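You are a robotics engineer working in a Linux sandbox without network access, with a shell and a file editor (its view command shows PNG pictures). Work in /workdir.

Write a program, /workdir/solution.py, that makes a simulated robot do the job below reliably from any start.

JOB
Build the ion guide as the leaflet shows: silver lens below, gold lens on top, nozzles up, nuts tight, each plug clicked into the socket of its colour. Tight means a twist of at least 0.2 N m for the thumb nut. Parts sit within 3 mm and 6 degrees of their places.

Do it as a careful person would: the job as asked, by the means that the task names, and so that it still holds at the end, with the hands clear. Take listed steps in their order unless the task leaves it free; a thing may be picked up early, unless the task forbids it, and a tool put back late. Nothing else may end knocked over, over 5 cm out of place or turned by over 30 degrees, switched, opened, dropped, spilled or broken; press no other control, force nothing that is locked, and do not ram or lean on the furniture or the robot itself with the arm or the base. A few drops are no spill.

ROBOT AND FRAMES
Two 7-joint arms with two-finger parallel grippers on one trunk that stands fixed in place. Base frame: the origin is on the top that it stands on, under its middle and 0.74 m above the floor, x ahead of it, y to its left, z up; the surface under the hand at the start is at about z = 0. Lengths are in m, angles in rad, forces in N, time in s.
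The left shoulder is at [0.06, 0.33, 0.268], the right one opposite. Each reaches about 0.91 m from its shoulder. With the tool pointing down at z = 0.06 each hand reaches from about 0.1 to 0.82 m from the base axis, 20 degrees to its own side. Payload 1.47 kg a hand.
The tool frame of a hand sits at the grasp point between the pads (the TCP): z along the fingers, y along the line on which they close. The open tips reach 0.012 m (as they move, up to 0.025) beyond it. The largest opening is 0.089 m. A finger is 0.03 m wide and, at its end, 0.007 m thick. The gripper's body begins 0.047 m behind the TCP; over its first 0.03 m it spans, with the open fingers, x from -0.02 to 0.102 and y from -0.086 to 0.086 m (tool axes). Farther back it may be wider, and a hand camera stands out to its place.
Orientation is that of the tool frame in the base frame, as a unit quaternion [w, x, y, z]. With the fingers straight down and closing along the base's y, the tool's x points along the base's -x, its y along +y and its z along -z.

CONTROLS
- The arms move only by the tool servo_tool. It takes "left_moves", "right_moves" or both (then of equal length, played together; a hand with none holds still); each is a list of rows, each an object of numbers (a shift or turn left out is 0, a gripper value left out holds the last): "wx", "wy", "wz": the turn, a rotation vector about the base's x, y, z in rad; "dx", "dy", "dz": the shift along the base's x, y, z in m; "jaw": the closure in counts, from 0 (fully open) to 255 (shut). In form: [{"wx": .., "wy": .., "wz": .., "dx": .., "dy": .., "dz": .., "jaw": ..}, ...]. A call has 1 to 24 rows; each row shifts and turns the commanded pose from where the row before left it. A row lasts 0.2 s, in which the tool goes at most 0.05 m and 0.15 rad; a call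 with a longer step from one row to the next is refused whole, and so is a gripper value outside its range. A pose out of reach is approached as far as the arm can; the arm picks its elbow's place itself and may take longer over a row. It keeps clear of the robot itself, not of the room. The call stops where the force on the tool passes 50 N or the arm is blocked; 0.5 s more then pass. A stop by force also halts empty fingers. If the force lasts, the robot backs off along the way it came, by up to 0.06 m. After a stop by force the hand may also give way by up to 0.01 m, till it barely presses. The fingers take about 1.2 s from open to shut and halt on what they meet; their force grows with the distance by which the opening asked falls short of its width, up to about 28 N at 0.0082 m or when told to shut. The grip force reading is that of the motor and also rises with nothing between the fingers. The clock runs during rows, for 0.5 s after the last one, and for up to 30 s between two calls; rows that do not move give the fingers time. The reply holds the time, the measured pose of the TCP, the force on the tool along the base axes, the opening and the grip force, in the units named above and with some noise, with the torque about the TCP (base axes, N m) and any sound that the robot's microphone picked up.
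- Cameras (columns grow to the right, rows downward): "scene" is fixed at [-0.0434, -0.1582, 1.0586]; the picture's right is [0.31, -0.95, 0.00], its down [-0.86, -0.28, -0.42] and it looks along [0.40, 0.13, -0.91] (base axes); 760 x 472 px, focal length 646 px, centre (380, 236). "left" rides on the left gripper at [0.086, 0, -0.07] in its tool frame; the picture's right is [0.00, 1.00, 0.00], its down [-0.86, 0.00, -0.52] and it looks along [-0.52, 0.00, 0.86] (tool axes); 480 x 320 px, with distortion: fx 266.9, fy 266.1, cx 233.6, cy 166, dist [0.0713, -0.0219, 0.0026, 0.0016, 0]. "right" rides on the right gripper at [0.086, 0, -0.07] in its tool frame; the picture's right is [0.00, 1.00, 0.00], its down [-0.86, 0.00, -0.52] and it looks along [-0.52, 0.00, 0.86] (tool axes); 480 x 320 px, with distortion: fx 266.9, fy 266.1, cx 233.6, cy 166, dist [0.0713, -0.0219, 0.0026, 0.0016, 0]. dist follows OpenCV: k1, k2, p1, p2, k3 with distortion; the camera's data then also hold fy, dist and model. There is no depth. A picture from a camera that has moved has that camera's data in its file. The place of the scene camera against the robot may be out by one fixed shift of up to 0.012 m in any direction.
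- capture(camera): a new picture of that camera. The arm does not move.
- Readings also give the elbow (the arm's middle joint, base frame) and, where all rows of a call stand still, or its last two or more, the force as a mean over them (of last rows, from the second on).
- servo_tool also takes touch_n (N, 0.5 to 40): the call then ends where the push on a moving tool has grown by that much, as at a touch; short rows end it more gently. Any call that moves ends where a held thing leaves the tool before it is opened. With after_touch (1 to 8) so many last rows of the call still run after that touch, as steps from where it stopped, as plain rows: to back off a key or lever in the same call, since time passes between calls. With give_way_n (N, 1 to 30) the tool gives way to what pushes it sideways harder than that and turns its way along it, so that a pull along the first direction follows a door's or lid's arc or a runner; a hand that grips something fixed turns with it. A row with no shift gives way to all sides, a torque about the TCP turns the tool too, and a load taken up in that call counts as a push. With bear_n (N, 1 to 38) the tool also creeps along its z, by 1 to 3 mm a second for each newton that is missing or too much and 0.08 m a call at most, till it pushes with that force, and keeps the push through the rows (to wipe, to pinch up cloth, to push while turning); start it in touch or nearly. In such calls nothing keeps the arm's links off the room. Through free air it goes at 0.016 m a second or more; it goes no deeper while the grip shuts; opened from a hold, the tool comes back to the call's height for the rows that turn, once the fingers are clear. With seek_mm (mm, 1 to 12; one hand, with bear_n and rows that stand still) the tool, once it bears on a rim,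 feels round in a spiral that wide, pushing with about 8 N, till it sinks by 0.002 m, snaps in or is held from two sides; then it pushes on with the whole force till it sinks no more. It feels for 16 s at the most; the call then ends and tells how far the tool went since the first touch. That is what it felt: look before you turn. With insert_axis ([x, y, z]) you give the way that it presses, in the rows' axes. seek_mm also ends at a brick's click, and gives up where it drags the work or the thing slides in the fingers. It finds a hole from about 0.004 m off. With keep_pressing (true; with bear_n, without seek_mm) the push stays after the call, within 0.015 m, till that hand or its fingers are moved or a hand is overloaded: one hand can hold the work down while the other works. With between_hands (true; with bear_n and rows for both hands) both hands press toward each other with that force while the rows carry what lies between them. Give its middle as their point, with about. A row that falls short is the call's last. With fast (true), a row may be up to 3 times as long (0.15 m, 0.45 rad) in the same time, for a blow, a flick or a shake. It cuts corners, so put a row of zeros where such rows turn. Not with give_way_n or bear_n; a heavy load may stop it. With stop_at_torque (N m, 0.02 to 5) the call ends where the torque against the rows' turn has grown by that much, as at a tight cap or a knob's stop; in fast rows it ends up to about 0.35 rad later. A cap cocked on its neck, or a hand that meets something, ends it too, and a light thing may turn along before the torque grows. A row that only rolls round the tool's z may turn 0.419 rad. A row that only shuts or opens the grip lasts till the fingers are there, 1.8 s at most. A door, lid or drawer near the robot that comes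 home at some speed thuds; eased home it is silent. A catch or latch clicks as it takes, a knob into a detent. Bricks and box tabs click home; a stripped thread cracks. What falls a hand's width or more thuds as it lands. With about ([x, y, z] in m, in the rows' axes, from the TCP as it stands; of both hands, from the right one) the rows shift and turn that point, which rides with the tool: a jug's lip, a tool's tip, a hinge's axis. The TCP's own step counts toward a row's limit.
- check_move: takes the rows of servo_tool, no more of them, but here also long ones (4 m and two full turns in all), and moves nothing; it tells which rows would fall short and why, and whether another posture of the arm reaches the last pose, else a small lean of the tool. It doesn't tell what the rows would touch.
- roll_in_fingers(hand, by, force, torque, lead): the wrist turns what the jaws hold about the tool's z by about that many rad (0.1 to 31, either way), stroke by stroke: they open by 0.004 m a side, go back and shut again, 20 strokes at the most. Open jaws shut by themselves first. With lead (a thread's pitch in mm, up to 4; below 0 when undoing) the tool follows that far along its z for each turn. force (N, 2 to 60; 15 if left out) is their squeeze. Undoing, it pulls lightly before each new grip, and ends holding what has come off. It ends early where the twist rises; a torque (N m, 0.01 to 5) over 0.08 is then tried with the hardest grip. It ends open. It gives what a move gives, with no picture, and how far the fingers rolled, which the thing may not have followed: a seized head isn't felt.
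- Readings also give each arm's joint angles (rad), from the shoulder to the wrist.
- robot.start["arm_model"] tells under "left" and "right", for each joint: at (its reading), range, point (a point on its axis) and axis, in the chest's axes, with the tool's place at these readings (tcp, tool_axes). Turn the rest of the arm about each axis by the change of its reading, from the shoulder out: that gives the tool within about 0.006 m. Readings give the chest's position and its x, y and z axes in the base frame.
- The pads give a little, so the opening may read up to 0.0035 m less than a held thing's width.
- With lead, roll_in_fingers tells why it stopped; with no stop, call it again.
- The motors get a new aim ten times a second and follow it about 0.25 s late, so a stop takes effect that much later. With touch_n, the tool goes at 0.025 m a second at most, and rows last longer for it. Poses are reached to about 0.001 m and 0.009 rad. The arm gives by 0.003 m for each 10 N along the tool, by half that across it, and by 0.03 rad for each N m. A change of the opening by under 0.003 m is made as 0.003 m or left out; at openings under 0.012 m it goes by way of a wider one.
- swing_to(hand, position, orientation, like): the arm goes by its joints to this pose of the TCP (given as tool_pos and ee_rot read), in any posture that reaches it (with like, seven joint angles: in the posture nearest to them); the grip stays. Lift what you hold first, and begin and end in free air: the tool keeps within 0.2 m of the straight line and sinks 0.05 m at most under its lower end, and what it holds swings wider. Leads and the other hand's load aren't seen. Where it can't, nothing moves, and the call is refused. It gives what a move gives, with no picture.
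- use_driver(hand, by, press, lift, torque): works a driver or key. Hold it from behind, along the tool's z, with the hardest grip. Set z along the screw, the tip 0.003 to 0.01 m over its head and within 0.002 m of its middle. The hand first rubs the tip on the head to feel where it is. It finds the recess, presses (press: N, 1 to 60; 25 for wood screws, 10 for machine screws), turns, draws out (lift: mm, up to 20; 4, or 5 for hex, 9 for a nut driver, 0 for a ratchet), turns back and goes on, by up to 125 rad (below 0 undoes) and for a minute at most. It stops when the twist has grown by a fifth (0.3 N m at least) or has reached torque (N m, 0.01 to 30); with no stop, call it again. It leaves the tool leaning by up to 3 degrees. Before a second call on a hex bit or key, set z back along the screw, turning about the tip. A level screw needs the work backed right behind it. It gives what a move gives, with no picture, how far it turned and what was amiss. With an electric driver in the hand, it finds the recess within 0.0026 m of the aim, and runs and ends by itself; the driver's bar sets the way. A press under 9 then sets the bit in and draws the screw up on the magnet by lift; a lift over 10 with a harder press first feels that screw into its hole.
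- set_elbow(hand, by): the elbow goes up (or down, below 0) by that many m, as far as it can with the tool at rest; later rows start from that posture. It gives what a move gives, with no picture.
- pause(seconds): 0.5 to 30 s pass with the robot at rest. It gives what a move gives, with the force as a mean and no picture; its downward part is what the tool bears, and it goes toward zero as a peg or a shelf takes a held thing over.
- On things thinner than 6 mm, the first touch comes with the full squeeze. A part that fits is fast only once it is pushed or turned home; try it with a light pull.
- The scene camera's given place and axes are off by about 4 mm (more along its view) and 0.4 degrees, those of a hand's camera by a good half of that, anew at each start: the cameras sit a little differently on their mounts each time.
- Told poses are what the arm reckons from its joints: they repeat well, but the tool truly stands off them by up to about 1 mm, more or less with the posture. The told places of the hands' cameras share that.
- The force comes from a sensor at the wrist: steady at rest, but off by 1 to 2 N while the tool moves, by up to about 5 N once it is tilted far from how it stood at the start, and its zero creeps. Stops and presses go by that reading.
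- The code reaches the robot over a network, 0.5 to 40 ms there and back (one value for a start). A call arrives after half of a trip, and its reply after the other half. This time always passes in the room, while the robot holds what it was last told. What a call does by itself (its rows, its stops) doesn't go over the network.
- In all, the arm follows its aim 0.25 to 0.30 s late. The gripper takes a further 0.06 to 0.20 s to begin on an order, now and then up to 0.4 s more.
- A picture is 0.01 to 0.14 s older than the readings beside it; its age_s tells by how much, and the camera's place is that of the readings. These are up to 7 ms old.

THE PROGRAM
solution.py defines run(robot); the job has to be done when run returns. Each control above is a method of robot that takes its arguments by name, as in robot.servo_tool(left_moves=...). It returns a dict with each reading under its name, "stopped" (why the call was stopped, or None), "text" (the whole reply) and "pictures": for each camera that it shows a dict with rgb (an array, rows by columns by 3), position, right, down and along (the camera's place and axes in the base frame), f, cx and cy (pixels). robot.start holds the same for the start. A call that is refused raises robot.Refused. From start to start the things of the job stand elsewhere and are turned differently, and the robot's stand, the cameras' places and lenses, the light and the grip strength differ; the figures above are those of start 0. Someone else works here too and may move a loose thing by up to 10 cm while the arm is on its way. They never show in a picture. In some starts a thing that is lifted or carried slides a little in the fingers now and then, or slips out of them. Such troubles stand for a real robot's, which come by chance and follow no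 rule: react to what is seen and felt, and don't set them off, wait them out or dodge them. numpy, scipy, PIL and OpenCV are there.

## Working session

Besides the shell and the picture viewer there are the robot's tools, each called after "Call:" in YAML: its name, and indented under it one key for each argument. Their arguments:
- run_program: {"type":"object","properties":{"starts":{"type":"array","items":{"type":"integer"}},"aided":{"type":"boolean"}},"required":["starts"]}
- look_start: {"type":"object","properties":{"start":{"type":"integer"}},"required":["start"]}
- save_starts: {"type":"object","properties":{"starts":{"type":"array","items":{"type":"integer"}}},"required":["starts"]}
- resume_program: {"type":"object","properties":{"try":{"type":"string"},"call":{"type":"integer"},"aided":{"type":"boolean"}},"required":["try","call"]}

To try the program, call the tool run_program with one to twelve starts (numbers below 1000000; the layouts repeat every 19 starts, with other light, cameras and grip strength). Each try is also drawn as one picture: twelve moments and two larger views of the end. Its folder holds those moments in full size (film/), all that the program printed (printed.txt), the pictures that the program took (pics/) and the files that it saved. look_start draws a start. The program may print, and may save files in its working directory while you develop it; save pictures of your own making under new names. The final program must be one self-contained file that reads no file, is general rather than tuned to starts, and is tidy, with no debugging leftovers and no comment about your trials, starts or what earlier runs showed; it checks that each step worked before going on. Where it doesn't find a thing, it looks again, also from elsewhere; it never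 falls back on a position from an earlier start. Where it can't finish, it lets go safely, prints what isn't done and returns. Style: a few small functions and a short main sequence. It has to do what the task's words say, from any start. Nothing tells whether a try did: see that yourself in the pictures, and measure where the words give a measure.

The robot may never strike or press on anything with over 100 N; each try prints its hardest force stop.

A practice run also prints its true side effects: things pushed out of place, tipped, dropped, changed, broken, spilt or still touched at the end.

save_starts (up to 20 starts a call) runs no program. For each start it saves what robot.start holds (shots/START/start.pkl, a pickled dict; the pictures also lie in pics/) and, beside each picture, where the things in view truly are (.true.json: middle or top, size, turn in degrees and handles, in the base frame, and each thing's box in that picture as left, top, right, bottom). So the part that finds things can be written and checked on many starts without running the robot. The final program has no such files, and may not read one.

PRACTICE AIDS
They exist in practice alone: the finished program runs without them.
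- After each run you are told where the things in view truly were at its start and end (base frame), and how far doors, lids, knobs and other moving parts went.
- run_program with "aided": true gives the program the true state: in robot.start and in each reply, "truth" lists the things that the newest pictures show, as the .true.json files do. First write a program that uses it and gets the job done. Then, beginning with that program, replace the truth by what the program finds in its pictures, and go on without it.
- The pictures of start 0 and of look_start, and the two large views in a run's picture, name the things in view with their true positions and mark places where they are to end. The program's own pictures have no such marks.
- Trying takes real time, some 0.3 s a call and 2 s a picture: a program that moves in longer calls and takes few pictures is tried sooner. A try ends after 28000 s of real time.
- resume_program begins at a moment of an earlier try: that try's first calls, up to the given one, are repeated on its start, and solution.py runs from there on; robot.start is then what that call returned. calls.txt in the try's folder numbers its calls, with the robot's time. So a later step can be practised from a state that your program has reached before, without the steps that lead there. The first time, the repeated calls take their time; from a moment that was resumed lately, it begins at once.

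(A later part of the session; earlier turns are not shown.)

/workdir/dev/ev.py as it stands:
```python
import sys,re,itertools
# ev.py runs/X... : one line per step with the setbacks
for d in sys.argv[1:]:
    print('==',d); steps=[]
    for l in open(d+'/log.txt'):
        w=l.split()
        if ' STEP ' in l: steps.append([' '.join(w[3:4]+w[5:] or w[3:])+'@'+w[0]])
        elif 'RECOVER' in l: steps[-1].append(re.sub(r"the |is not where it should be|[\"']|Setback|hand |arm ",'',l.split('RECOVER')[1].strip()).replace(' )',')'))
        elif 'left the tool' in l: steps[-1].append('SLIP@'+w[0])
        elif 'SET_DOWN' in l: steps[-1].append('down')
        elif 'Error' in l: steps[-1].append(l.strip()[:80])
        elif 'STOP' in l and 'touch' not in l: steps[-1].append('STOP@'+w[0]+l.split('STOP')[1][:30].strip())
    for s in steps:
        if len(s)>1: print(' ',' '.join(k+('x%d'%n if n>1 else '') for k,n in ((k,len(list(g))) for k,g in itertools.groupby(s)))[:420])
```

```bash
cd /workdir; cat src/c_vision.py; cat dev/hooks.py dev/x_seek.py dev/build.py; ls runs | tail -30
```

```text
# ---------------------------------------------------------------- pictures

def camera_pose(picture):
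    axes = np.c_[picture["right"], picture["down"], picture["along"]]
    return frame(Rotation.from_matrix(axes).as_matrix(), picture["position"])


class View:
    """One picture, with the tool's pose, the camera's pose on it and the bodies (shape, pose) that may hide things."""

    def __init__(self, picture, tool, mount, blockers):
        self.tool, self.mount, self.blockers = tool, mount, blockers
        self.focal = np.array([picture["f"], picture.get("fy", picture["f"])])
        self.centre = np.array([picture["cx"], picture["cy"]])
        self.distortion = np.array(picture.get("dist", np.zeros(5)), float)
        self.rgb = np.asarray(picture["rgb"], np.float32)
        self.size = np.array(self.rgb.shape[1::-1])
        self.smooth = cv2.GaussianBlur(self.rgb, (0, 0), 0.6)
        logs = np.log(self.smooth + 4)
        self.tones = np.dstack([logs.mean(-1), logs[..., 0] - logs[..., 1], logs[..., 1] - logs[..., 2]])

    @property
    def camera(self):
        return self.tool @ self.mount

    def balance(self, tint):
        """Makes the tones relative to the table's, whose tint in this camera is given."""
        self.tones -= tint
        bare = length(self.tones[..., 1:]) < 0.03
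        if bare.any():
            self.tones[..., 0] -= np.percentile(self.tones[..., 0][bare], 60)

    def behind(self, bodies):
        view = copy.copy(self)
        view.blockers = [*self.blockers, *bodies]
        return view

    def painted(self, paint):
        return cv2.inRange(self.tones, *np.array(PAINTS[paint])).astype(np.float32) / 255

    def project(self, points):
        """The pixels of points given in the camera's frame."""
        x, y = np.moveaxis(points[..., :2] / np.maximum(points[..., 2:], 1e-3), -1, 0)
        k1, k2, p1, p2 = self.distortion[:4]
        r = np.minimum(x * x + y * y, 1.5)
        g = 1 + r * (k1 + r * k2)
        bent = [x * g + 2 * p1 * x * y + p2 * (r + 2 * x * x), y * g + p1 * (r + 2 * y * y) + 2 * p2 * x * y]
        return np.stack(bent, -1) * self.focal + self.centre

    def pixels(self, points):
        return self.project(apply(inverse(self.camera), points))

    def sees(self, points, bodies=()):
        pixels = self.pixels(points)
        seen = ((pixels > 4) & (pixels < self.size - 5)).all(-1)
        for shape, pose in [*self.blockers, *bodies]:
            back = inverse(pose)
            seen[seen] = ~shape.hides(apply(back, self.camera[:3, 3]), apply(back, points[seen]))
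        return seen

    def outline(self, shape, pose):
        """The edge points of a shape that are in view, their pixels and the edges' normals in the picture."""
        points, tangents = shape.edges(apply(inverse(pose), self.camera[:3, 3]))
        seen = self.sees(apply(pose, points), [(shape, pose)])
        points, tangents = points[seen], tangents[seen]
        pixels = self.pixels(apply(pose, points))
        run = self.pixels(apply(pose, points + 1e-4 * tangents)) - pixels
        return points, pixels, run[:, ::-1] * [1, -1] / (length(run)[:, None] + 1e-12)

    def match(self, shape, pose, reach):
        """Looks across each edge of a shape, by up to reach pixels, for the edge in the picture."""
        points, pixels, normals = self.outline(shape, pose)
        if not len(points):
            return points, pixels, normals, np.zeros(0)
        steps = np.arange(-reach - 1, reach + 1.1, 0.5)
        lines = pixels[:, None] + steps[:, None] * normals[:, None]
        profile = sample(self.smooth, lines, cv2.INTER_CUBIC)
        slope, steps = length(profile[:, 2:] - profile[:, :-2]), steps[1:-1]
        before, here, after = slope[:, :-2], slope[:, 1:-1], slope[:, 2:]
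        merit = np.where((here >= before) & (here > after), np.sqrt(here) / (1 + (steps[1:-1] / reach) ** 2), 0)
        pick = np.arange(len(points)), merit.argmax(1)
        before, here, after = before[pick], here[pick], after[pick]
        offset = steps[1:-1][pick[1]] + 0.25 * (before - after) / np.minimum(before - 2 * here + after, -1e-6)
        strength = np.where(merit[pick] > 0, np.clip((here - 4) / 12, 0, 1), 0)
        return points, pixels + np.clip(offset, -reach, reach)[:, None] * normals, normals, strength


def sample(image, pixels, mode=cv2.INTER_LINEAR):
    return cv2.remap(image, np.asarray(pixels, np.float32), None, mode, borderMode=cv2.BORDER_REPLICATE)


def align(shape, views, seen_from, doubt, reaches=(6, 3, 1.5, 1.5)):
    """Fits a shape's edges to pictures. seen_from(v, view) is the shape's pose in a view's camera for the
    parameters v, and doubt tells how far each may be from zero. Gives v and the share of edges found."""
    v, doubt = np.zeros(len(doubt)), np.array(doubt)
    trust = len(views) * shape.radius / 0.0008  # neighbouring edge points err alike, so a small thing tells little
    for reach in reaches:
        matches = [view.match(shape, view.camera @ seen_from(v, view), reach) for view in views]
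        strength = np.concatenate([m[3] for m in matches])

        def misses(w):
            return np.concatenate([((view.project(apply(seen_from(w, view), points)) - pixels) * normals).sum(1)
                                   for view, (points, pixels, normals, _) in zip(views, matches)])

        slopes = np.stack([misses(v + 1e-5 * e) - misses(v) for e in np.eye(len(v))], 1) / 1e-5
        for _ in range(4):
            miss = misses(v)
            weighted = slopes.T * strength * trust / max(len(miss), 12) / (1 + (2 * miss / reach) ** 2) ** 2
            v = v - np.linalg.solve(weighted @ slopes + np.diag(doubt ** -2.0), weighted @ miss + v / doubt ** 2)
    return v, (strength * (np.abs(misses(v)) < 0.8)).sum() / max(len(strength), 12)


def refine(shape, pose, views, doubt):
    """The fitted pose of a shape; doubt is given for shifts along and turns about the base's axes."""
    about = shift(*apply(pose, shape.middle))
    rest = inverse(about) @ pose
    v, share = align(shape, views, lambda w, view: inverse(view.camera) @ about @ twist(w) @ rest, doubt)
    return about @ twist(v) @ rest, share


def paint_share(kind, pose, views):
    """How much of a thing's paint shows where it should."""
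    share = 1.0
    for paint, (spots, weight) in COLOURS[kind].items():
        points = apply(pose, spots)
        hits = np.concatenate([sample(v.painted(paint), v.pixels(points)[None])[0][v.sees(points)] for v in views])
        share *= 1 - weight + weight * (hits.sum() + 1) / (len(hits) + 1)
    return share


def table_tint(views):
    """The tones of the bare table in one camera's pictures."""
    points = grid(np.arange(0.12, 0.43, 0.02), np.arange(-0.5, 0.51, 0.02), 0).reshape(-1, 3)
    return np.median(np.vstack([sample(v.tones, v.pixels(points)[None])[0][v.sees(points)] for v in views]), 0)


def grid(xs, ys, z):
    return np.stack(np.broadcast_arrays(xs[None], ys[:, None], float(z)), -1)


# ---------------------------------------------------------------- finding things from above

TABLE_TOP, BACK_OF_TABLE = np.array([[-0.10, -0.68], [0.68, 0.68]]), np.array([[0.36, -0.6], [0.64, 0.6]])


def ground_maps(views, region, z, cell, paints, bodies):
    """Maps of a region of the level plane z, averaged over the views: edge directions, then each paint."""
    step = round(0.012 / cell)
    xs, ys = (np.arange(low + (step - 1) / 2 * cell, high, step * cell) for low, high in region.T)
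    points = grid(xs, ys, z)
    total = np.zeros((step * len(ys), step * len(xs), 3 + len(paints)), np.float32)
    for view in views:
        seen = view.sees(points.reshape(-1, 3), bodies).reshape(points.shape[:2])
        if not seen.any():
            continue
        x, y, w, h = cv2.boundingRect(cv2.dilate(seen.astype(np.uint8), None))
        size, window = (step * w, step * h), np.s_[y:y + h, x:x + w]
        pixels = np.clip(view.pixels(points[window]), -500, 1500).astype(np.float32)
        flat = cv2.resize(sample(view.smooth, cv2.resize(pixels, None, fx=2 * step, fy=2 * step)), size)
        gx, gy = (cv2.Sobel(flat, -1, *order, scale=1 / 8) for order in ((1, 0), (0, 1)))
        xx, yy, xy = (cv2.transform(v, np.ones((1, 3))) for v in (gx * gx, gy * gy, gx * gy))
        layers = [np.ones_like(xx), (xx - yy) / (xx + yy + 50), 2 * xy / (xx + yy + 50)]
        layers += [sample(view.painted(paint), cv2.resize(pixels, size)) for paint in paints]
        weight = cv2.resize(seen[window].astype(np.float32), size) ** 2
        total[step * y:step * (y + h), step * x:step * (x + w)] += np.dstack(layers) * weight[..., None]
    return np.moveaxis(total[..., 1:] / np.maximum(total[..., :1], 0.9), -1, 0)


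def overlap(spectrum, points, values, cell):
    """For every place on a map, the mean product of the map and a pattern of points put there."""
    pattern = np.zeros(spectrum.shape, np.complex64)
    column, row = np.round(points[:, :2] / cell).astype(int).T
    np.add.at(pattern, (row, column), values / len(points))
    return np.maximum(fft.ifft2(spectrum * fft.fft2(pattern).conj()).real, 0)


def score_map(kind, rest, views, region, bodies):
    """How well a thing's outline and colours fit at each place of a region, at its best turn there."""
    pose, z, angles = rest
    shape = SHAPES[kind]
    cell = 0.0015 if shape.radius < 0.03 else 0.003
    along, across, *paints = ground_maps(views, region, z, cell, COLOURS[kind], bodies)
    size = [fft.next_fast_len(n + int(shape.radius / cell)) for n in along.shape]
    edges, *paints = (fft.fft2(layer, size) for layer in [along + 1j * across, *paints])
    points, tangents = shape.edges(apply(inverse(pose), [0, 0, 10]))
    points, tangents = apply(pose, points), tangents @ pose[:3, :3].T
    keep = (points[:, 2] > z - 0.001) & (points[:, 2] < z + 0.011) & (np.abs(tangents[:, 2]) < 0.9)
    direction = np.arctan2(tangents[keep, 1], tangents[keep, 0])
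    best, best_angle = np.zeros((2, *size), np.float32)
    for angle in angles:
        score = overlap(edges, apply(spin(angle), points[keep]), -np.exp(2j * (direction + angle)), cell)
        for paint, (spots, weight) in zip(paints, COLOURS[kind].values()):
            score *= 1 - weight + weight * overlap(paint, apply(spin(angle) @ pose, spots), 1.0, cell)
        best_angle[score > best] = angle
        np.maximum(best, score, out=best)
    return best[:along.shape[0], :along.shape[1]], best_angle, cell


def candidates(kind, rest, views, bodies, most):
    """The likeliest poses of a thing that rests in a certain way, as (score, pose)."""
    region = BACK_OF_TABLE if kind == "leaflet" else TABLE_TOP
    scores, angles, cell = score_map(kind, rest, views, region, bodies)
    rows, columns = np.indices(scores.shape)
    for _ in range(most):
        row, column = np.unravel_index(scores.argmax(), scores.shape)
        place = region[0] + cell * np.array([column, row])
        yield float(scores[row, column]), shift(*place) @ spin(angles[row, column]) @ rest[0]
        scores[np.hypot(rows - row, columns - column) * cell < min(0.8 * SHAPES[kind].radius, 0.04)] = 0
# ---- dev hooks
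import pickle, time, os, traceback, re
np.set_printoptions(precision=4, suppress=True, linewidth=200)
LOG = open('log.txt', 'w'); STATE = {'n': 0, 'clock': 0, 'truth': [], 'caps': 0}
TN = {'guide flange':'flange','entrance lens':'silver lens','exit lens':'gold lens','rod yoke':'yoke','lens spacer':'spacer','pole rod':'rod','thumb nut':'nut','red shorting plug':'red plug','blue shorting plug':'blue plug','plug stand':'stand','rod stand':'rack','ion guide leaflet':'leaflet','lens rest':'tray'}
def log(*a): print('%d %.0f' % (STATE['n'], STATE['clock']), *a, file=LOG, flush=True)
class Spy:
    def __init__(s, robot): s._r = robot; s.start = robot.start; s.Refused = robot.Refused
    def __getattr__(s, name):
        f = getattr(s._r, name)
        def call(**k):
            STATE['n'] += 1
            try: r = f(**k)
            except s._r.Refused as e:
                log('   REFUSED', name, str(e)[:200]); raise
            STATE['clock'] = r.get('clock', STATE['clock'])
            if name == 'check_move':
                if 'fall short' in r['text']: log('   CHECK', r['text'][:200])
                return r
            if name == 'capture': STATE['truth'] = r.get('truth', []); STATE['caps'] += 1; return r
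            h = k.get('hand') or ('left' if 'left_moves' in k else 'right' if 'right_moves' in k else None)
            if h:
                rows = k.get(h + '_moves', []); o = {a: b for a, b in k.items() if 'moves' not in a and a not in ('hand', 'position', 'orientation', 'like')}
                d = np.array([[x.get(c, 0) for c in ('dx', 'dy', 'dz')] for x in rows]).sum(0) * 1000 if rows else ''
                extra = {a: b for a, b in r.items() if not a.startswith(('left_', 'right_', 'chest')) and a not in ('text', 'pictures', 'clock', 'stopped', 'truth') and 'allow a turn' not in a and 'head pan' not in a}
                log('   .', name[:5], h[0], np.round(d, 1) if rows else '', rows[0].get('jaw', '') if rows else '', o or '', '->', np.round(np.array(r[h + '_tool_pos']) * 1000, 1), 'F', r[h + '_contact_force'], 'Tz', r[h + '_ft_torque'][2], 'w', r[h + '_opening'], re.sub(r'stopped in row \d+ \(\w+ hand\): ', 'STOP ', r['stopped'] or '').replace('the force on the tool changed by as much as was asked', 'touch').split(';')[0][:90], extra or '')
            return r
        return call
def truth_of(kind, pose):
    c = apply(pose, SHAPES[kind].middle); T = [t for t in STATE['truth'] if TN.get(t['name']) == kind]
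    if not T: return ''
    t = min(T, key=lambda t: length(c - t['centre']))
    return 'err %s tilt %s yaw %s' % (np.round((c - t['centre']) * 1000, 1), t['tilt'], t['yaw'])
def wrapf(name, before=None, after=None):
    f = globals()[name]
    def g(*a, **k):
        t0 = time.process_time(); m = before(*a, **k) if before else None
        r = f(*a, **k)
        if after: after(r, m, time.process_time() - t0, *a, **k)
        return r
    globals()[name] = g
def rv(a, b): return np.round(turn_between(a, b), 3)
wrapf('measure', None, lambda r, m, t, bench, thing, guess, *a, **k: STATE.get('quiet') or log('  measure', thing.kind, 'q %.2f' % r[1], 'moved', np.round((r[0] - guess)[:3, 3] * 1000, 1), rv(guess, r[0]), truth_of(thing.kind, r[0]), ))
def held_log(r, m, t, bench, arm, v):
    part = arm.load; m = arm.as_taken
    log('  held', part.kind, 'q %.2f' % r, 'moved', np.round((apply(part.offset, part.shape.middle) - apply(m, part.shape.middle)) * 1000, 1), rv(m, part.offset), truth_of(part.kind, part.pose))
wrapf('measure_held', None, held_log)
def fit_log(r, m, t, bench, thing, guess, views):
    STATE['quiet'] = m
    if not m and np.allclose(guess, bench.last_way.pose): rec('measure', thing, guess, views, bench, args=()); STATE['fits'] = []
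    if not m:
        STATE['fits'].append(r)
        if len(STATE['fits']) == len(NUDGES):
            p, q = max(STATE['fits'], key=lambda f: f[1]); g = bench.last_way.pose
            log('  measure', thing.kind, 'q %.2f' % q, 'moved', np.round((p - g)[:3, 3] * 1000, 1), rv(g, p), truth_of(thing.kind, p))
wrapf('best_fit', lambda *a: (STATE.get('quiet'), STATE.update(quiet=1))[0], fit_log)
def located(r, m, t, bench, thing, views):
    STATE.update(quiet=0)
    if thing.lost or thing.strayed or not np.allclose(m, thing.pose) and m[2, 3] > -1: log(' LOCATE', thing.kind, '%.1fs' % t, np.round(apply(thing.pose, thing.shape.middle), 3), 'axis', np.round(thing.pose[:3, 2], 2), truth_of(thing.kind, thing.pose))
wrapf('locate', lambda bench, thing, views: (STATE.update(quiet=1), thing.pose)[1], located)
def desc(w): return '%s c%.1f w%.0f tilt %.2f at %s J%s' % (w.arm.side, w.cost, w.opening * 1000, np.arctan2(w.tool[2, 0], -w.tool[2, 2]), np.round(w.tool[:3, 3], 3), np.round(w.joints, 1))
wrapf('reach_round', lambda bench, part, way: log('PICK', part.kind, desc(way)))
wrapf('shove', lambda bench, part, way, push: log('SHOVE', part.kind, np.round(push[:2, 3], 3)))
for nm in ('set_down', 'mount'): wrapf(nm, lambda bench, way, *a, nm=nm: log(nm.upper(), way.arm.load.kind, desc(way)))
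def flatten(bench):
    objs = [*bench.arms, *bench.things]; ix = lambda o: None if o is None else [o is x for x in objs].index(True)
    return dict(arms=[{k: v for k, v in vars(a).items() if k not in ('robot', 'load', 'grip', 'way')} for a in bench.arms],
                things=[(t.kind, t.offset, ix(t.carrier), t.mounted, t.strayed) for t in bench.things], n=STATE['n'])
def unflatten(d, robot):
    bench = Bench.__new__(Bench); bench.arms = []; bench.dead_ends = []; bench.last_way = None; bench.regrip = False
    for v in d['arms']:
        a = Arm.__new__(Arm); vars(a).update(v); a.robot = robot; a.load = a.grip = a.way = a.as_taken = None; bench.arms.append(a)
    bench.things = [Thing(k, o) for k, o, *_ in d['things']]; objs = [*bench.arms, *bench.things]
    for t, (k, o, c, m, l) in zip(bench.things, d['things']): t.carrier = None if c is None else objs[c]; t.mounted = m; t.strayed = l is True
    bench.flange, bench.rack, bench.stand = (bench.all(k)[0] for k in ('flange', 'rack', 'stand')); bench.plans = {}; bench.survey_turns = itertools.cycle((0.0, 0.7, -0.7))
    return bench
def begin(bench, task, *a):
    STATE['step'] = STATE.get('step', -2) + 1
    log('STEP', STATE['step'], task.__name__, a[0] if a and isinstance(a[0], str) else ''); pickle.dump(dict(flatten(bench), step=STATE['step']), open('state_%02d_%04d.pkl' % (max(STATE['step'], 0), STATE['n']), 'wb'))
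wrapf('persist', begin)
wrapf('calibrate', lambda b, arm: arm.mount.copy(), lambda r, m, t, b, arm: log('CAL', arm.side, np.round((inverse(m) @ arm.mount)[:3, 3] * 1000, 1), rv(m, arm.mount), truth_of('flange', b.flange.pose)))
REC = {'views': {}, 'calls': []}
_look = Arm.look
def look(self):
    v = _look(self); v.n = STATE['caps']
    REC['views'][v.n] = dict(call=STATE['n'], side=self.side, tool=v.tool, mount=self.mount, opening=self.opening, tint=self.tint, truth=STATE['truth'])
    return v
Arm.look = look
def rec(name, thing, pose, views, bench=None, **k):
    REC['calls'].append(dict(name=name, n=STATE['n'], kind=thing.kind, pose=pose, offset=thing.offset.copy(), views=[v.n for v in views], bound_for=thing.bound_for, strayed=thing.strayed,
        things=bench and [(t.kind, t.pose if t.carrier not in bench.arms else None, t.offset, t is thing, t.mounted) for t in bench.things], **k))
wrapf('measure', lambda bench, thing, guess, views, *a, **k: STATE.get('quiet') or rec('measure', thing, guess, views, bench, args=a))
wrapf('measure_held', lambda bench, arm, views: rec('held', arm.load, arm.load.pose, views, bench, as_taken=arm.as_taken))
wrapf('locate', lambda bench, thing, views: thing.strayed and thing.lost and rec('locate', thing, thing.pose, views, bench))
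wrapf('recover', lambda b, e: log('RECOVER', repr(e)))
real_run = run
def run(robot):
    try: real_run(Spy(robot))
    except Exception as e:
        log(traceback.format_exc()); print('FAILED', repr(e)[:100])
    log('END'); pickle.dump(REC, open('rec.pkl', 'wb'))
STEPS = STEPS[:2] + [("yoke", "flange", at(0, 0, 18)), ("yoke", "flange", at(0, 0, 28))]
def tighten(bench): return True
_tfs = taking_for_seat
def taking_for_seat(bench, part, seat):
    if part.kind == 'blue plug' and part.pose[2, 2] < 0.9 and part.detours < 3: return None
    return _tfs(bench, part, seat)
_wts = way_to_seat
_feel = feel_in
def feel_in(bench, arm, anchor, entry):
    part = arm.load
    if part.kind not in PLUGS or anchor is not bench.flange: return _feel(bench, arm, anchor, entry)
    hover = lambda h: shift(z=h) @ anchor.pose @ entry @ inverse(part.offset)
    arm.go(hover(0.008)); measure_held(bench, arm, [arm.look()])
    a = 1000 * anchor.pose[0, 3] + len(part.kind)
    arm.go(aside(hover(0.004), (1.3 * np.cos(a), 1.3 * np.sin(a))))
    if arm.lower(0.010, 6, speed=0.01) > 0.008: return
    p0 = arm.pose
    r = arm.command("servo_tool", **{arm.side + "_moves": [{}] * 2}, bear_n=28, seek_mm=3, insert_axis=[0, 0, -1])
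    log('SEEK', np.round((arm.pose - p0)[:3, 3] * 1000, 1), arm.sounds[-1], '|', r['text'][:420].replace('\n', ' '))
    arm.aim = arm.pose
    v = [arm.look()]; measure_held(bench, arm, v); remeasure(bench, bench.flange, v, part)
_click = click_in
def click_in(arm, bottom):
    if not any("snap" in s for s in arm.sounds): _click(arm, bottom)
import glob,sys
def build(extra=(),out='/workdir/solution.py'):
    s=''.join(open(f).read() for f in sorted(glob.glob('/workdir/src/*.py')))
    for e in extra: s+='\n\n'+open(e).read()
    open(out,'w').write(s); return s
if __name__=='__main__': print(len(build(sys.argv[1:]).splitlines()),'lines')
021_start54
022_start52
023_start57
023_start58
023_start59
023_start60
023_start61
023_start73
024_start73
025_start73
026_start62
026_start63
026_start64
026_start65
026_start66
026_start67
026_start68
026_start69
026_start70
026_start71
026_start72
026_start92
027_start78
027_start80
027_start84
027_start86
027_start90
027_start91
027_start93
027_start94
```

```bash
cd /workdir; grep -h SEEK runs/027*/log.txt | cut -c1-520; python dev/ev.py runs/027*; python dev/ev.py runs/026*
```

```text
148 220 SEEK [ -1.5   0.1 -11.1] snap | clock: 219.9 left_tool_pos: [0.2194, 0.0927, 0.0454] left_ee_rot: [0.375, -0.438, 0.79, 0.207] left_contact_force: [-0.4, 0.6, 1.4] left_mean force: [-0.88, 1.09, 11.82] left_ft_torque: [-0.07, -0.02, 0.02] left_opening: 0.0135 left_finger_force: 28.1 left_joint angles: [1.316, 0.297, 0.077, 2.396, -0.6, 1.255, -0.297] left_elbow: [0.09, 0.1971, 0.5328] right_tool_pos: [0.2723, -0.5418, 0.33] right_ee_rot: [-0.001, 0
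230 355 SEEK [-1.3 -0.6 -9.4] snap | clock: 354.8 left_tool_pos: [0.217, 0.0412, 0.0457] left_ee_rot: [0.359, -0.443, 0.797, 0.198] left_contact_force: [0.1, 0.5, 1.7] left_mean force: [-2.15, 0.66, 12.01] left_ft_torque: [-0.16, -0.02, 0.03] left_opening: 0.0135 left_finger_force: 28.0 left_joint angles: [1.391, 0.38, 0.023, 2.238, -0.546, 1.278, -0.342] left_elbow: [0.087, 0.1748, 0.521] right_tool_pos: [0.2724, -0.5421, 0.3299] right_ee_rot: [0.0, 0.
147 204 SEEK [ -0.3   0.9 -11.4] snap | clock: 204.2 left_tool_pos: [0.2722, 0.5424, 0.3292] left_ee_rot: [0.001, 0.925, 0.381, 0.0] left_contact_force: [-0.1, -0.4, 0.0] left_mean force: [-0.06, -0.23, 0.01] left_ft_torque: [0.04, -0.02, 0.01] left_opening: 0.0887 left_finger_force: 0.0 left_joint angles: [-0.757, -0.609, -0.021, 2.295, -0.01, 1.457, 0.009] left_elbow: [-0.032, 0.2451, 0.538] right_tool_pos: [0.2632, -0.0564, 0.0439] right_ee_rot: [0.414,
131 172 SEEK [  1.8  -1.5 -12.5] snap | clock: 172.4 left_tool_pos: [0.2722, 0.5423, 0.33] left_ee_rot: [0.002, 0.924, 0.383, 0.002] left_contact_force: [-0.1, 0.0, 0.1] left_mean force: [-0.01, -0.14, 0.12] left_ft_torque: [0.01, -0.01, 0.0] left_opening: 0.0889 left_finger_force: 0.1 left_joint angles: [-0.764, -0.613, -0.017, 2.295, -0.005, 1.456, 0.007] left_elbow: [-0.031, 0.2439, 0.5381] right_tool_pos: [0.3167, 0.0163, 0.0536] right_ee_rot: [-0.133,
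131 169 SEEK [ -0.8   1.2 -14.1] snap | clock: 169.2 left_tool_pos: [0.2722, 0.5425, 0.3295] left_ee_rot: [-0.001, 0.924, 0.383, 0.002] left_contact_force: [0.1, 0.3, 0.1] left_mean force: [0.09, 0.15, -0.04] left_ft_torque: [-0.05, 0.02, 0.0] left_opening: 0.0888 left_finger_force: 0.1 left_joint angles: [-0.759, -0.614, -0.019, 2.299, -0.01, 1.452, 0.01] left_elbow: [-0.0318, 0.2442, 0.538] right_tool_pos: [0.2449, -0.0446, 0.0458] right_ee_rot: [0.31, 0
175 224 SEEK [ -1.6   0.7 -13.6] snap | clock: 224.5 left_tool_pos: [0.272, 0.5424, 0.3302] left_ee_rot: [0.001, 0.924, 0.383, 0.0] left_contact_force: [0.0, 0.0, -0.4] left_mean force: [-0.1, -0.03, -0.26] left_ft_torque: [-0.01, -0.01, 0.0] left_opening: 0.0888 left_finger_force: 0.1 left_joint angles: [-0.759, -0.611, -0.021, 2.293, -0.01, 1.459, 0.012] left_elbow: [-0.031, 0.245, 0.538] right_tool_pos: [0.2339, -0.0552, 0.0423] right_ee_rot: [0.373, 0.
247 326 SEEK [-1.3  0.3 -7.7] snap | clock: 326.0 left_tool_pos: [0.2727, 0.5424, 0.3301] left_ee_rot: [0.001, 0.924, 0.383, -0.001] left_contact_force: [-0.2, -0.4, -0.2] left_mean force: [-0.09, -0.39, -0.08] left_ft_torque: [0.04, -0.02, 0.0] left_opening: 0.0216 left_finger_force: 0.1 left_joint angles: [-0.759, -0.606, -0.019, 2.29, -0.009, 1.461, 0.014] left_elbow: [-0.0302, 0.246, 0.539] right_tool_pos: [0.2505, -0.1164, 0.0643] right_ee_rot: [0.
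147 218 SEEK [-1.3  0.4 -9.7] snap | clock: 218.4 left_tool_pos: [0.2719, 0.5423, 0.3301] left_ee_rot: [0.001, 0.923, 0.384, -0.001] left_contact_force: [0.2, -0.1, -0.3] left_mean force: [0.21, -0.11, -0.55] left_ft_torque: [0.03, 0.04, -0.02] left_opening: 0.0887 left_finger_force: 0.1 left_joint angles: [-0.757, -0.607, -0.021, 2.29, -0.01, 1.463, 0.014] left_elbow: [-0.0311, 0.2449, 0.5379] right_tool_pos: [0.3751, -0.0536, 0.0456] right_ee_rot: [0.
217 325 SEEK [-0.3 -2.9 -7.2] snap | clock: 324.9 left_tool_pos: [0.272, 0.5423, 0.3301] left_ee_rot: [-0.001, 0.923, 0.385, 0.0] left_contact_force: [0.6, 0.0, -0.4] left_mean force: [0.4, -0.08, -0.32] left_ft_torque: [0.02, 0.08, -0.01] left_opening: 0.0218 left_finger_force: 0.1 left_joint angles: [-0.759, -0.611, -0.017, 2.292, -0.012, 1.459, 0.017] left_elbow: [-0.031, 0.2451, 0.5379] right_tool_pos: [0.3399, -0.0591, 0.0644] right_ee_rot: [0.254,
147 210 SEEK [ -1.3   1.  -13.7] snap | clock: 210.2 left_tool_pos: [0.2719, 0.542, 0.3302] left_ee_rot: [-0.001, 0.924, 0.381, 0.002] left_contact_force: [0.1, -0.2, -0.4] left_mean force: [0.26, -0.15, -0.39] left_ft_torque: [0.03, 0.02, 0.01] left_opening: 0.0887 left_finger_force: 0.0 left_joint angles: [-0.757, -0.614, -0.021, 2.297, -0.012, 1.456, 0.01] left_elbow: [-0.032, 0.2441, 0.5382] right_tool_pos: [0.4241, -0.0541, 0.0467] right_ee_rot: [0.32
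260 359 SEEK [-0.3 -0.4 -6.9] snap | clock: 359.3 left_tool_pos: [0.2722, 0.5422, 0.3309] left_ee_rot: [0.0, 0.923, 0.385, 0.001] left_contact_force: [0.2, -0.4, -0.4] left_mean force: [0.03, -0.4, -0.38] left_ft_torque: [0.06, 0.04, -0.01] left_opening: 0.0887 left_finger_force: 0.0 left_joint angles: [-0.761, -0.611, -0.017, 2.292, -0.01, 1.459, 0.016] left_elbow: [-0.0309, 0.2441, 0.538] right_tool_pos: [0.3834, -0.061, 0.065] right_ee_rot: [0.26, 0.
131 173 SEEK [  0.2  -0.2 -13.7] snap | clock: 173.4 left_tool_pos: [0.2728, 0.5416, 0.3302] left_ee_rot: [-0.001, 0.924, 0.383, -0.001] left_contact_force: [-0.3, 0.1, -0.2] left_mean force: [-0.25, 0.05, -0.22] left_ft_torque: [-0.01, -0.05, 0.02] left_opening: 0.0888 left_finger_force: 0.1 left_joint angles: [-0.756, -0.611, -0.017, 2.293, -0.012, 1.459, 0.017] left_elbow: [-0.032, 0.2451, 0.538] right_tool_pos: [0.3246, -0.1867, 0.0475] right_ee_rot: [
183 247 SEEK [-0.5 -0.5 -7.6] snap | clock: 247.0 left_tool_pos: [0.2728, 0.5416, 0.3302] left_ee_rot: [-0.001, 0.924, 0.383, -0.001] left_contact_force: [0.0, 0.0, -0.2] left_mean force: [-0.06, -0.01, -0.2] left_ft_torque: [-0.01, -0.01, 0.02] left_opening: 0.0888 left_finger_force: 0.0 left_joint angles: [-0.756, -0.611, -0.017, 2.293, -0.014, 1.459, 0.017] left_elbow: [-0.032, 0.2451, 0.538] right_tool_pos: [0.3728, -0.1842, 0.0638] right_ee_rot: [-
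== runs/027_start78
  0 red plug@105 down
  1 blue plug@152 down Blocked(left cant get down there) downx2
  3 yoke@264 down
== runs/027_start80
  0 red plug@105 down
  1 blue plug@151 Missing(blue plug) downx2
  3 yoke@312 down
== runs/027_start84
  1 blue plug@135 downx3
  2 yoke@211 Blocked(right found no way)x2 SLIP@228 Missing(yoke)x2 down
  3 yoke@388 Blocked(right found no way)x4 down
== runs/027_start86
  0 red plug@105 Missing(flange)
  1 blue plug@179 downx2
  3 yoke@282 Blocked(left cant get down there)x2 Missing(yoke)x2 down
== runs/027_start90
  0 red plug@105 down
  1 blue plug@151 down Blocked(left cant get down there) down Blocked(left cant get down there) down
== runs/027_start91
  0 red plug@105 down
  1 blue plug@151 downx2
  3 yoke@252 Blocked(left found no way) down
== runs/027_start93
  0 red plug@105 down
  1 blue plug@151 Missing(blue plug) down
  3 yoke@295 down
== runs/027_start94
  1 blue plug@135 down
  3 yoke@221 down
== runs/026_start62
  0 red plug@105 down
  1 blue plug@155 down (something is in way of blue plug)
  5 yoke@325 Blocked(left found no way)
== runs/026_start63
  0 red plug@105 down
  5 yoke@281 Blocked(left cant get down there)
  8 rod@375 Blocked(right did not get through)
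  10 yoke@496 down
  12 spacer@578 Blocked(right found no way)x2
== runs/026_start64
  0 red plug@105 Blocked(right cant get down there) down
  4 spacer@242 Blocked(right did not get through)
  6 rod@310 SLIP@321 Missing(rod)
  7 rod@403 (rod does not go in) down Blocked(right did not get through)
== runs/026_start65
  5 yoke@255 Blocked(right found no way)x2 down SLIP@289 Missing(yoke)
  10 yoke@510 Blocked(right found no way)x4 down
  11 spacer@568 Missing(spacer)
== runs/026_start66
  1 blue plug@191 down
  10 yoke@492 Missing(yoke) down
  11 spacer@596 Blocked(right cant get down there)
  15 nut@728 Blocked(left cant get down there)
== runs/026_start67
  1 blue plug@145 Missing(blue plug) down
  10 yoke@546 Blocked(left cant get down there)x2 Missing(yoke) Blocked(no yoke can be reached) Blocked(left cant get down there)x2 Blocked(no yoke can be reached) Blocked(left cant get down there)x2 Blocked(no yoke can be reached) Blocked(left cant get down there)x2 Blocked(no yoke can be reached) Blocked(left cant get down there)x2 Blocked(no yoke can be reached) Blocked(left cant get down there)x2 Blocked(no yoke ca
== runs/026_start68
  0 red plug@105 Missing(red plug) down
  5 yoke@325 down
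  10 yoke@517 down Blocked(left cant get down there)
== runs/026_start69
  0 red plug@105 down
  5 yoke@301 Missing(yoke)
  8 rod@456 (rod does not go in) down Missing(rod) Blocked(no rod can be reached)
== runs/026_start70
  0 red plug@105 Missing(red plug) down
  1 blue plug@204 down
  2 silver lens@269 SLIP@282 Missing(silver lens)
== runs/026_start71
  0 red plug@105 down Missing(red plug) Blocked(left found no way)x2 downx36
== runs/026_start72
  0 red plug@105 down Missing(red plug) Blocked(no red plug can be reached)
== runs/026_start92
  0 red plug@105 Blocked(right cant get down there) down
  1 blue plug@152 down
  10 yoke@461 Blocked(right cant get down there)x2
  11 spacer@498 Blocked(left cant get down there)
```

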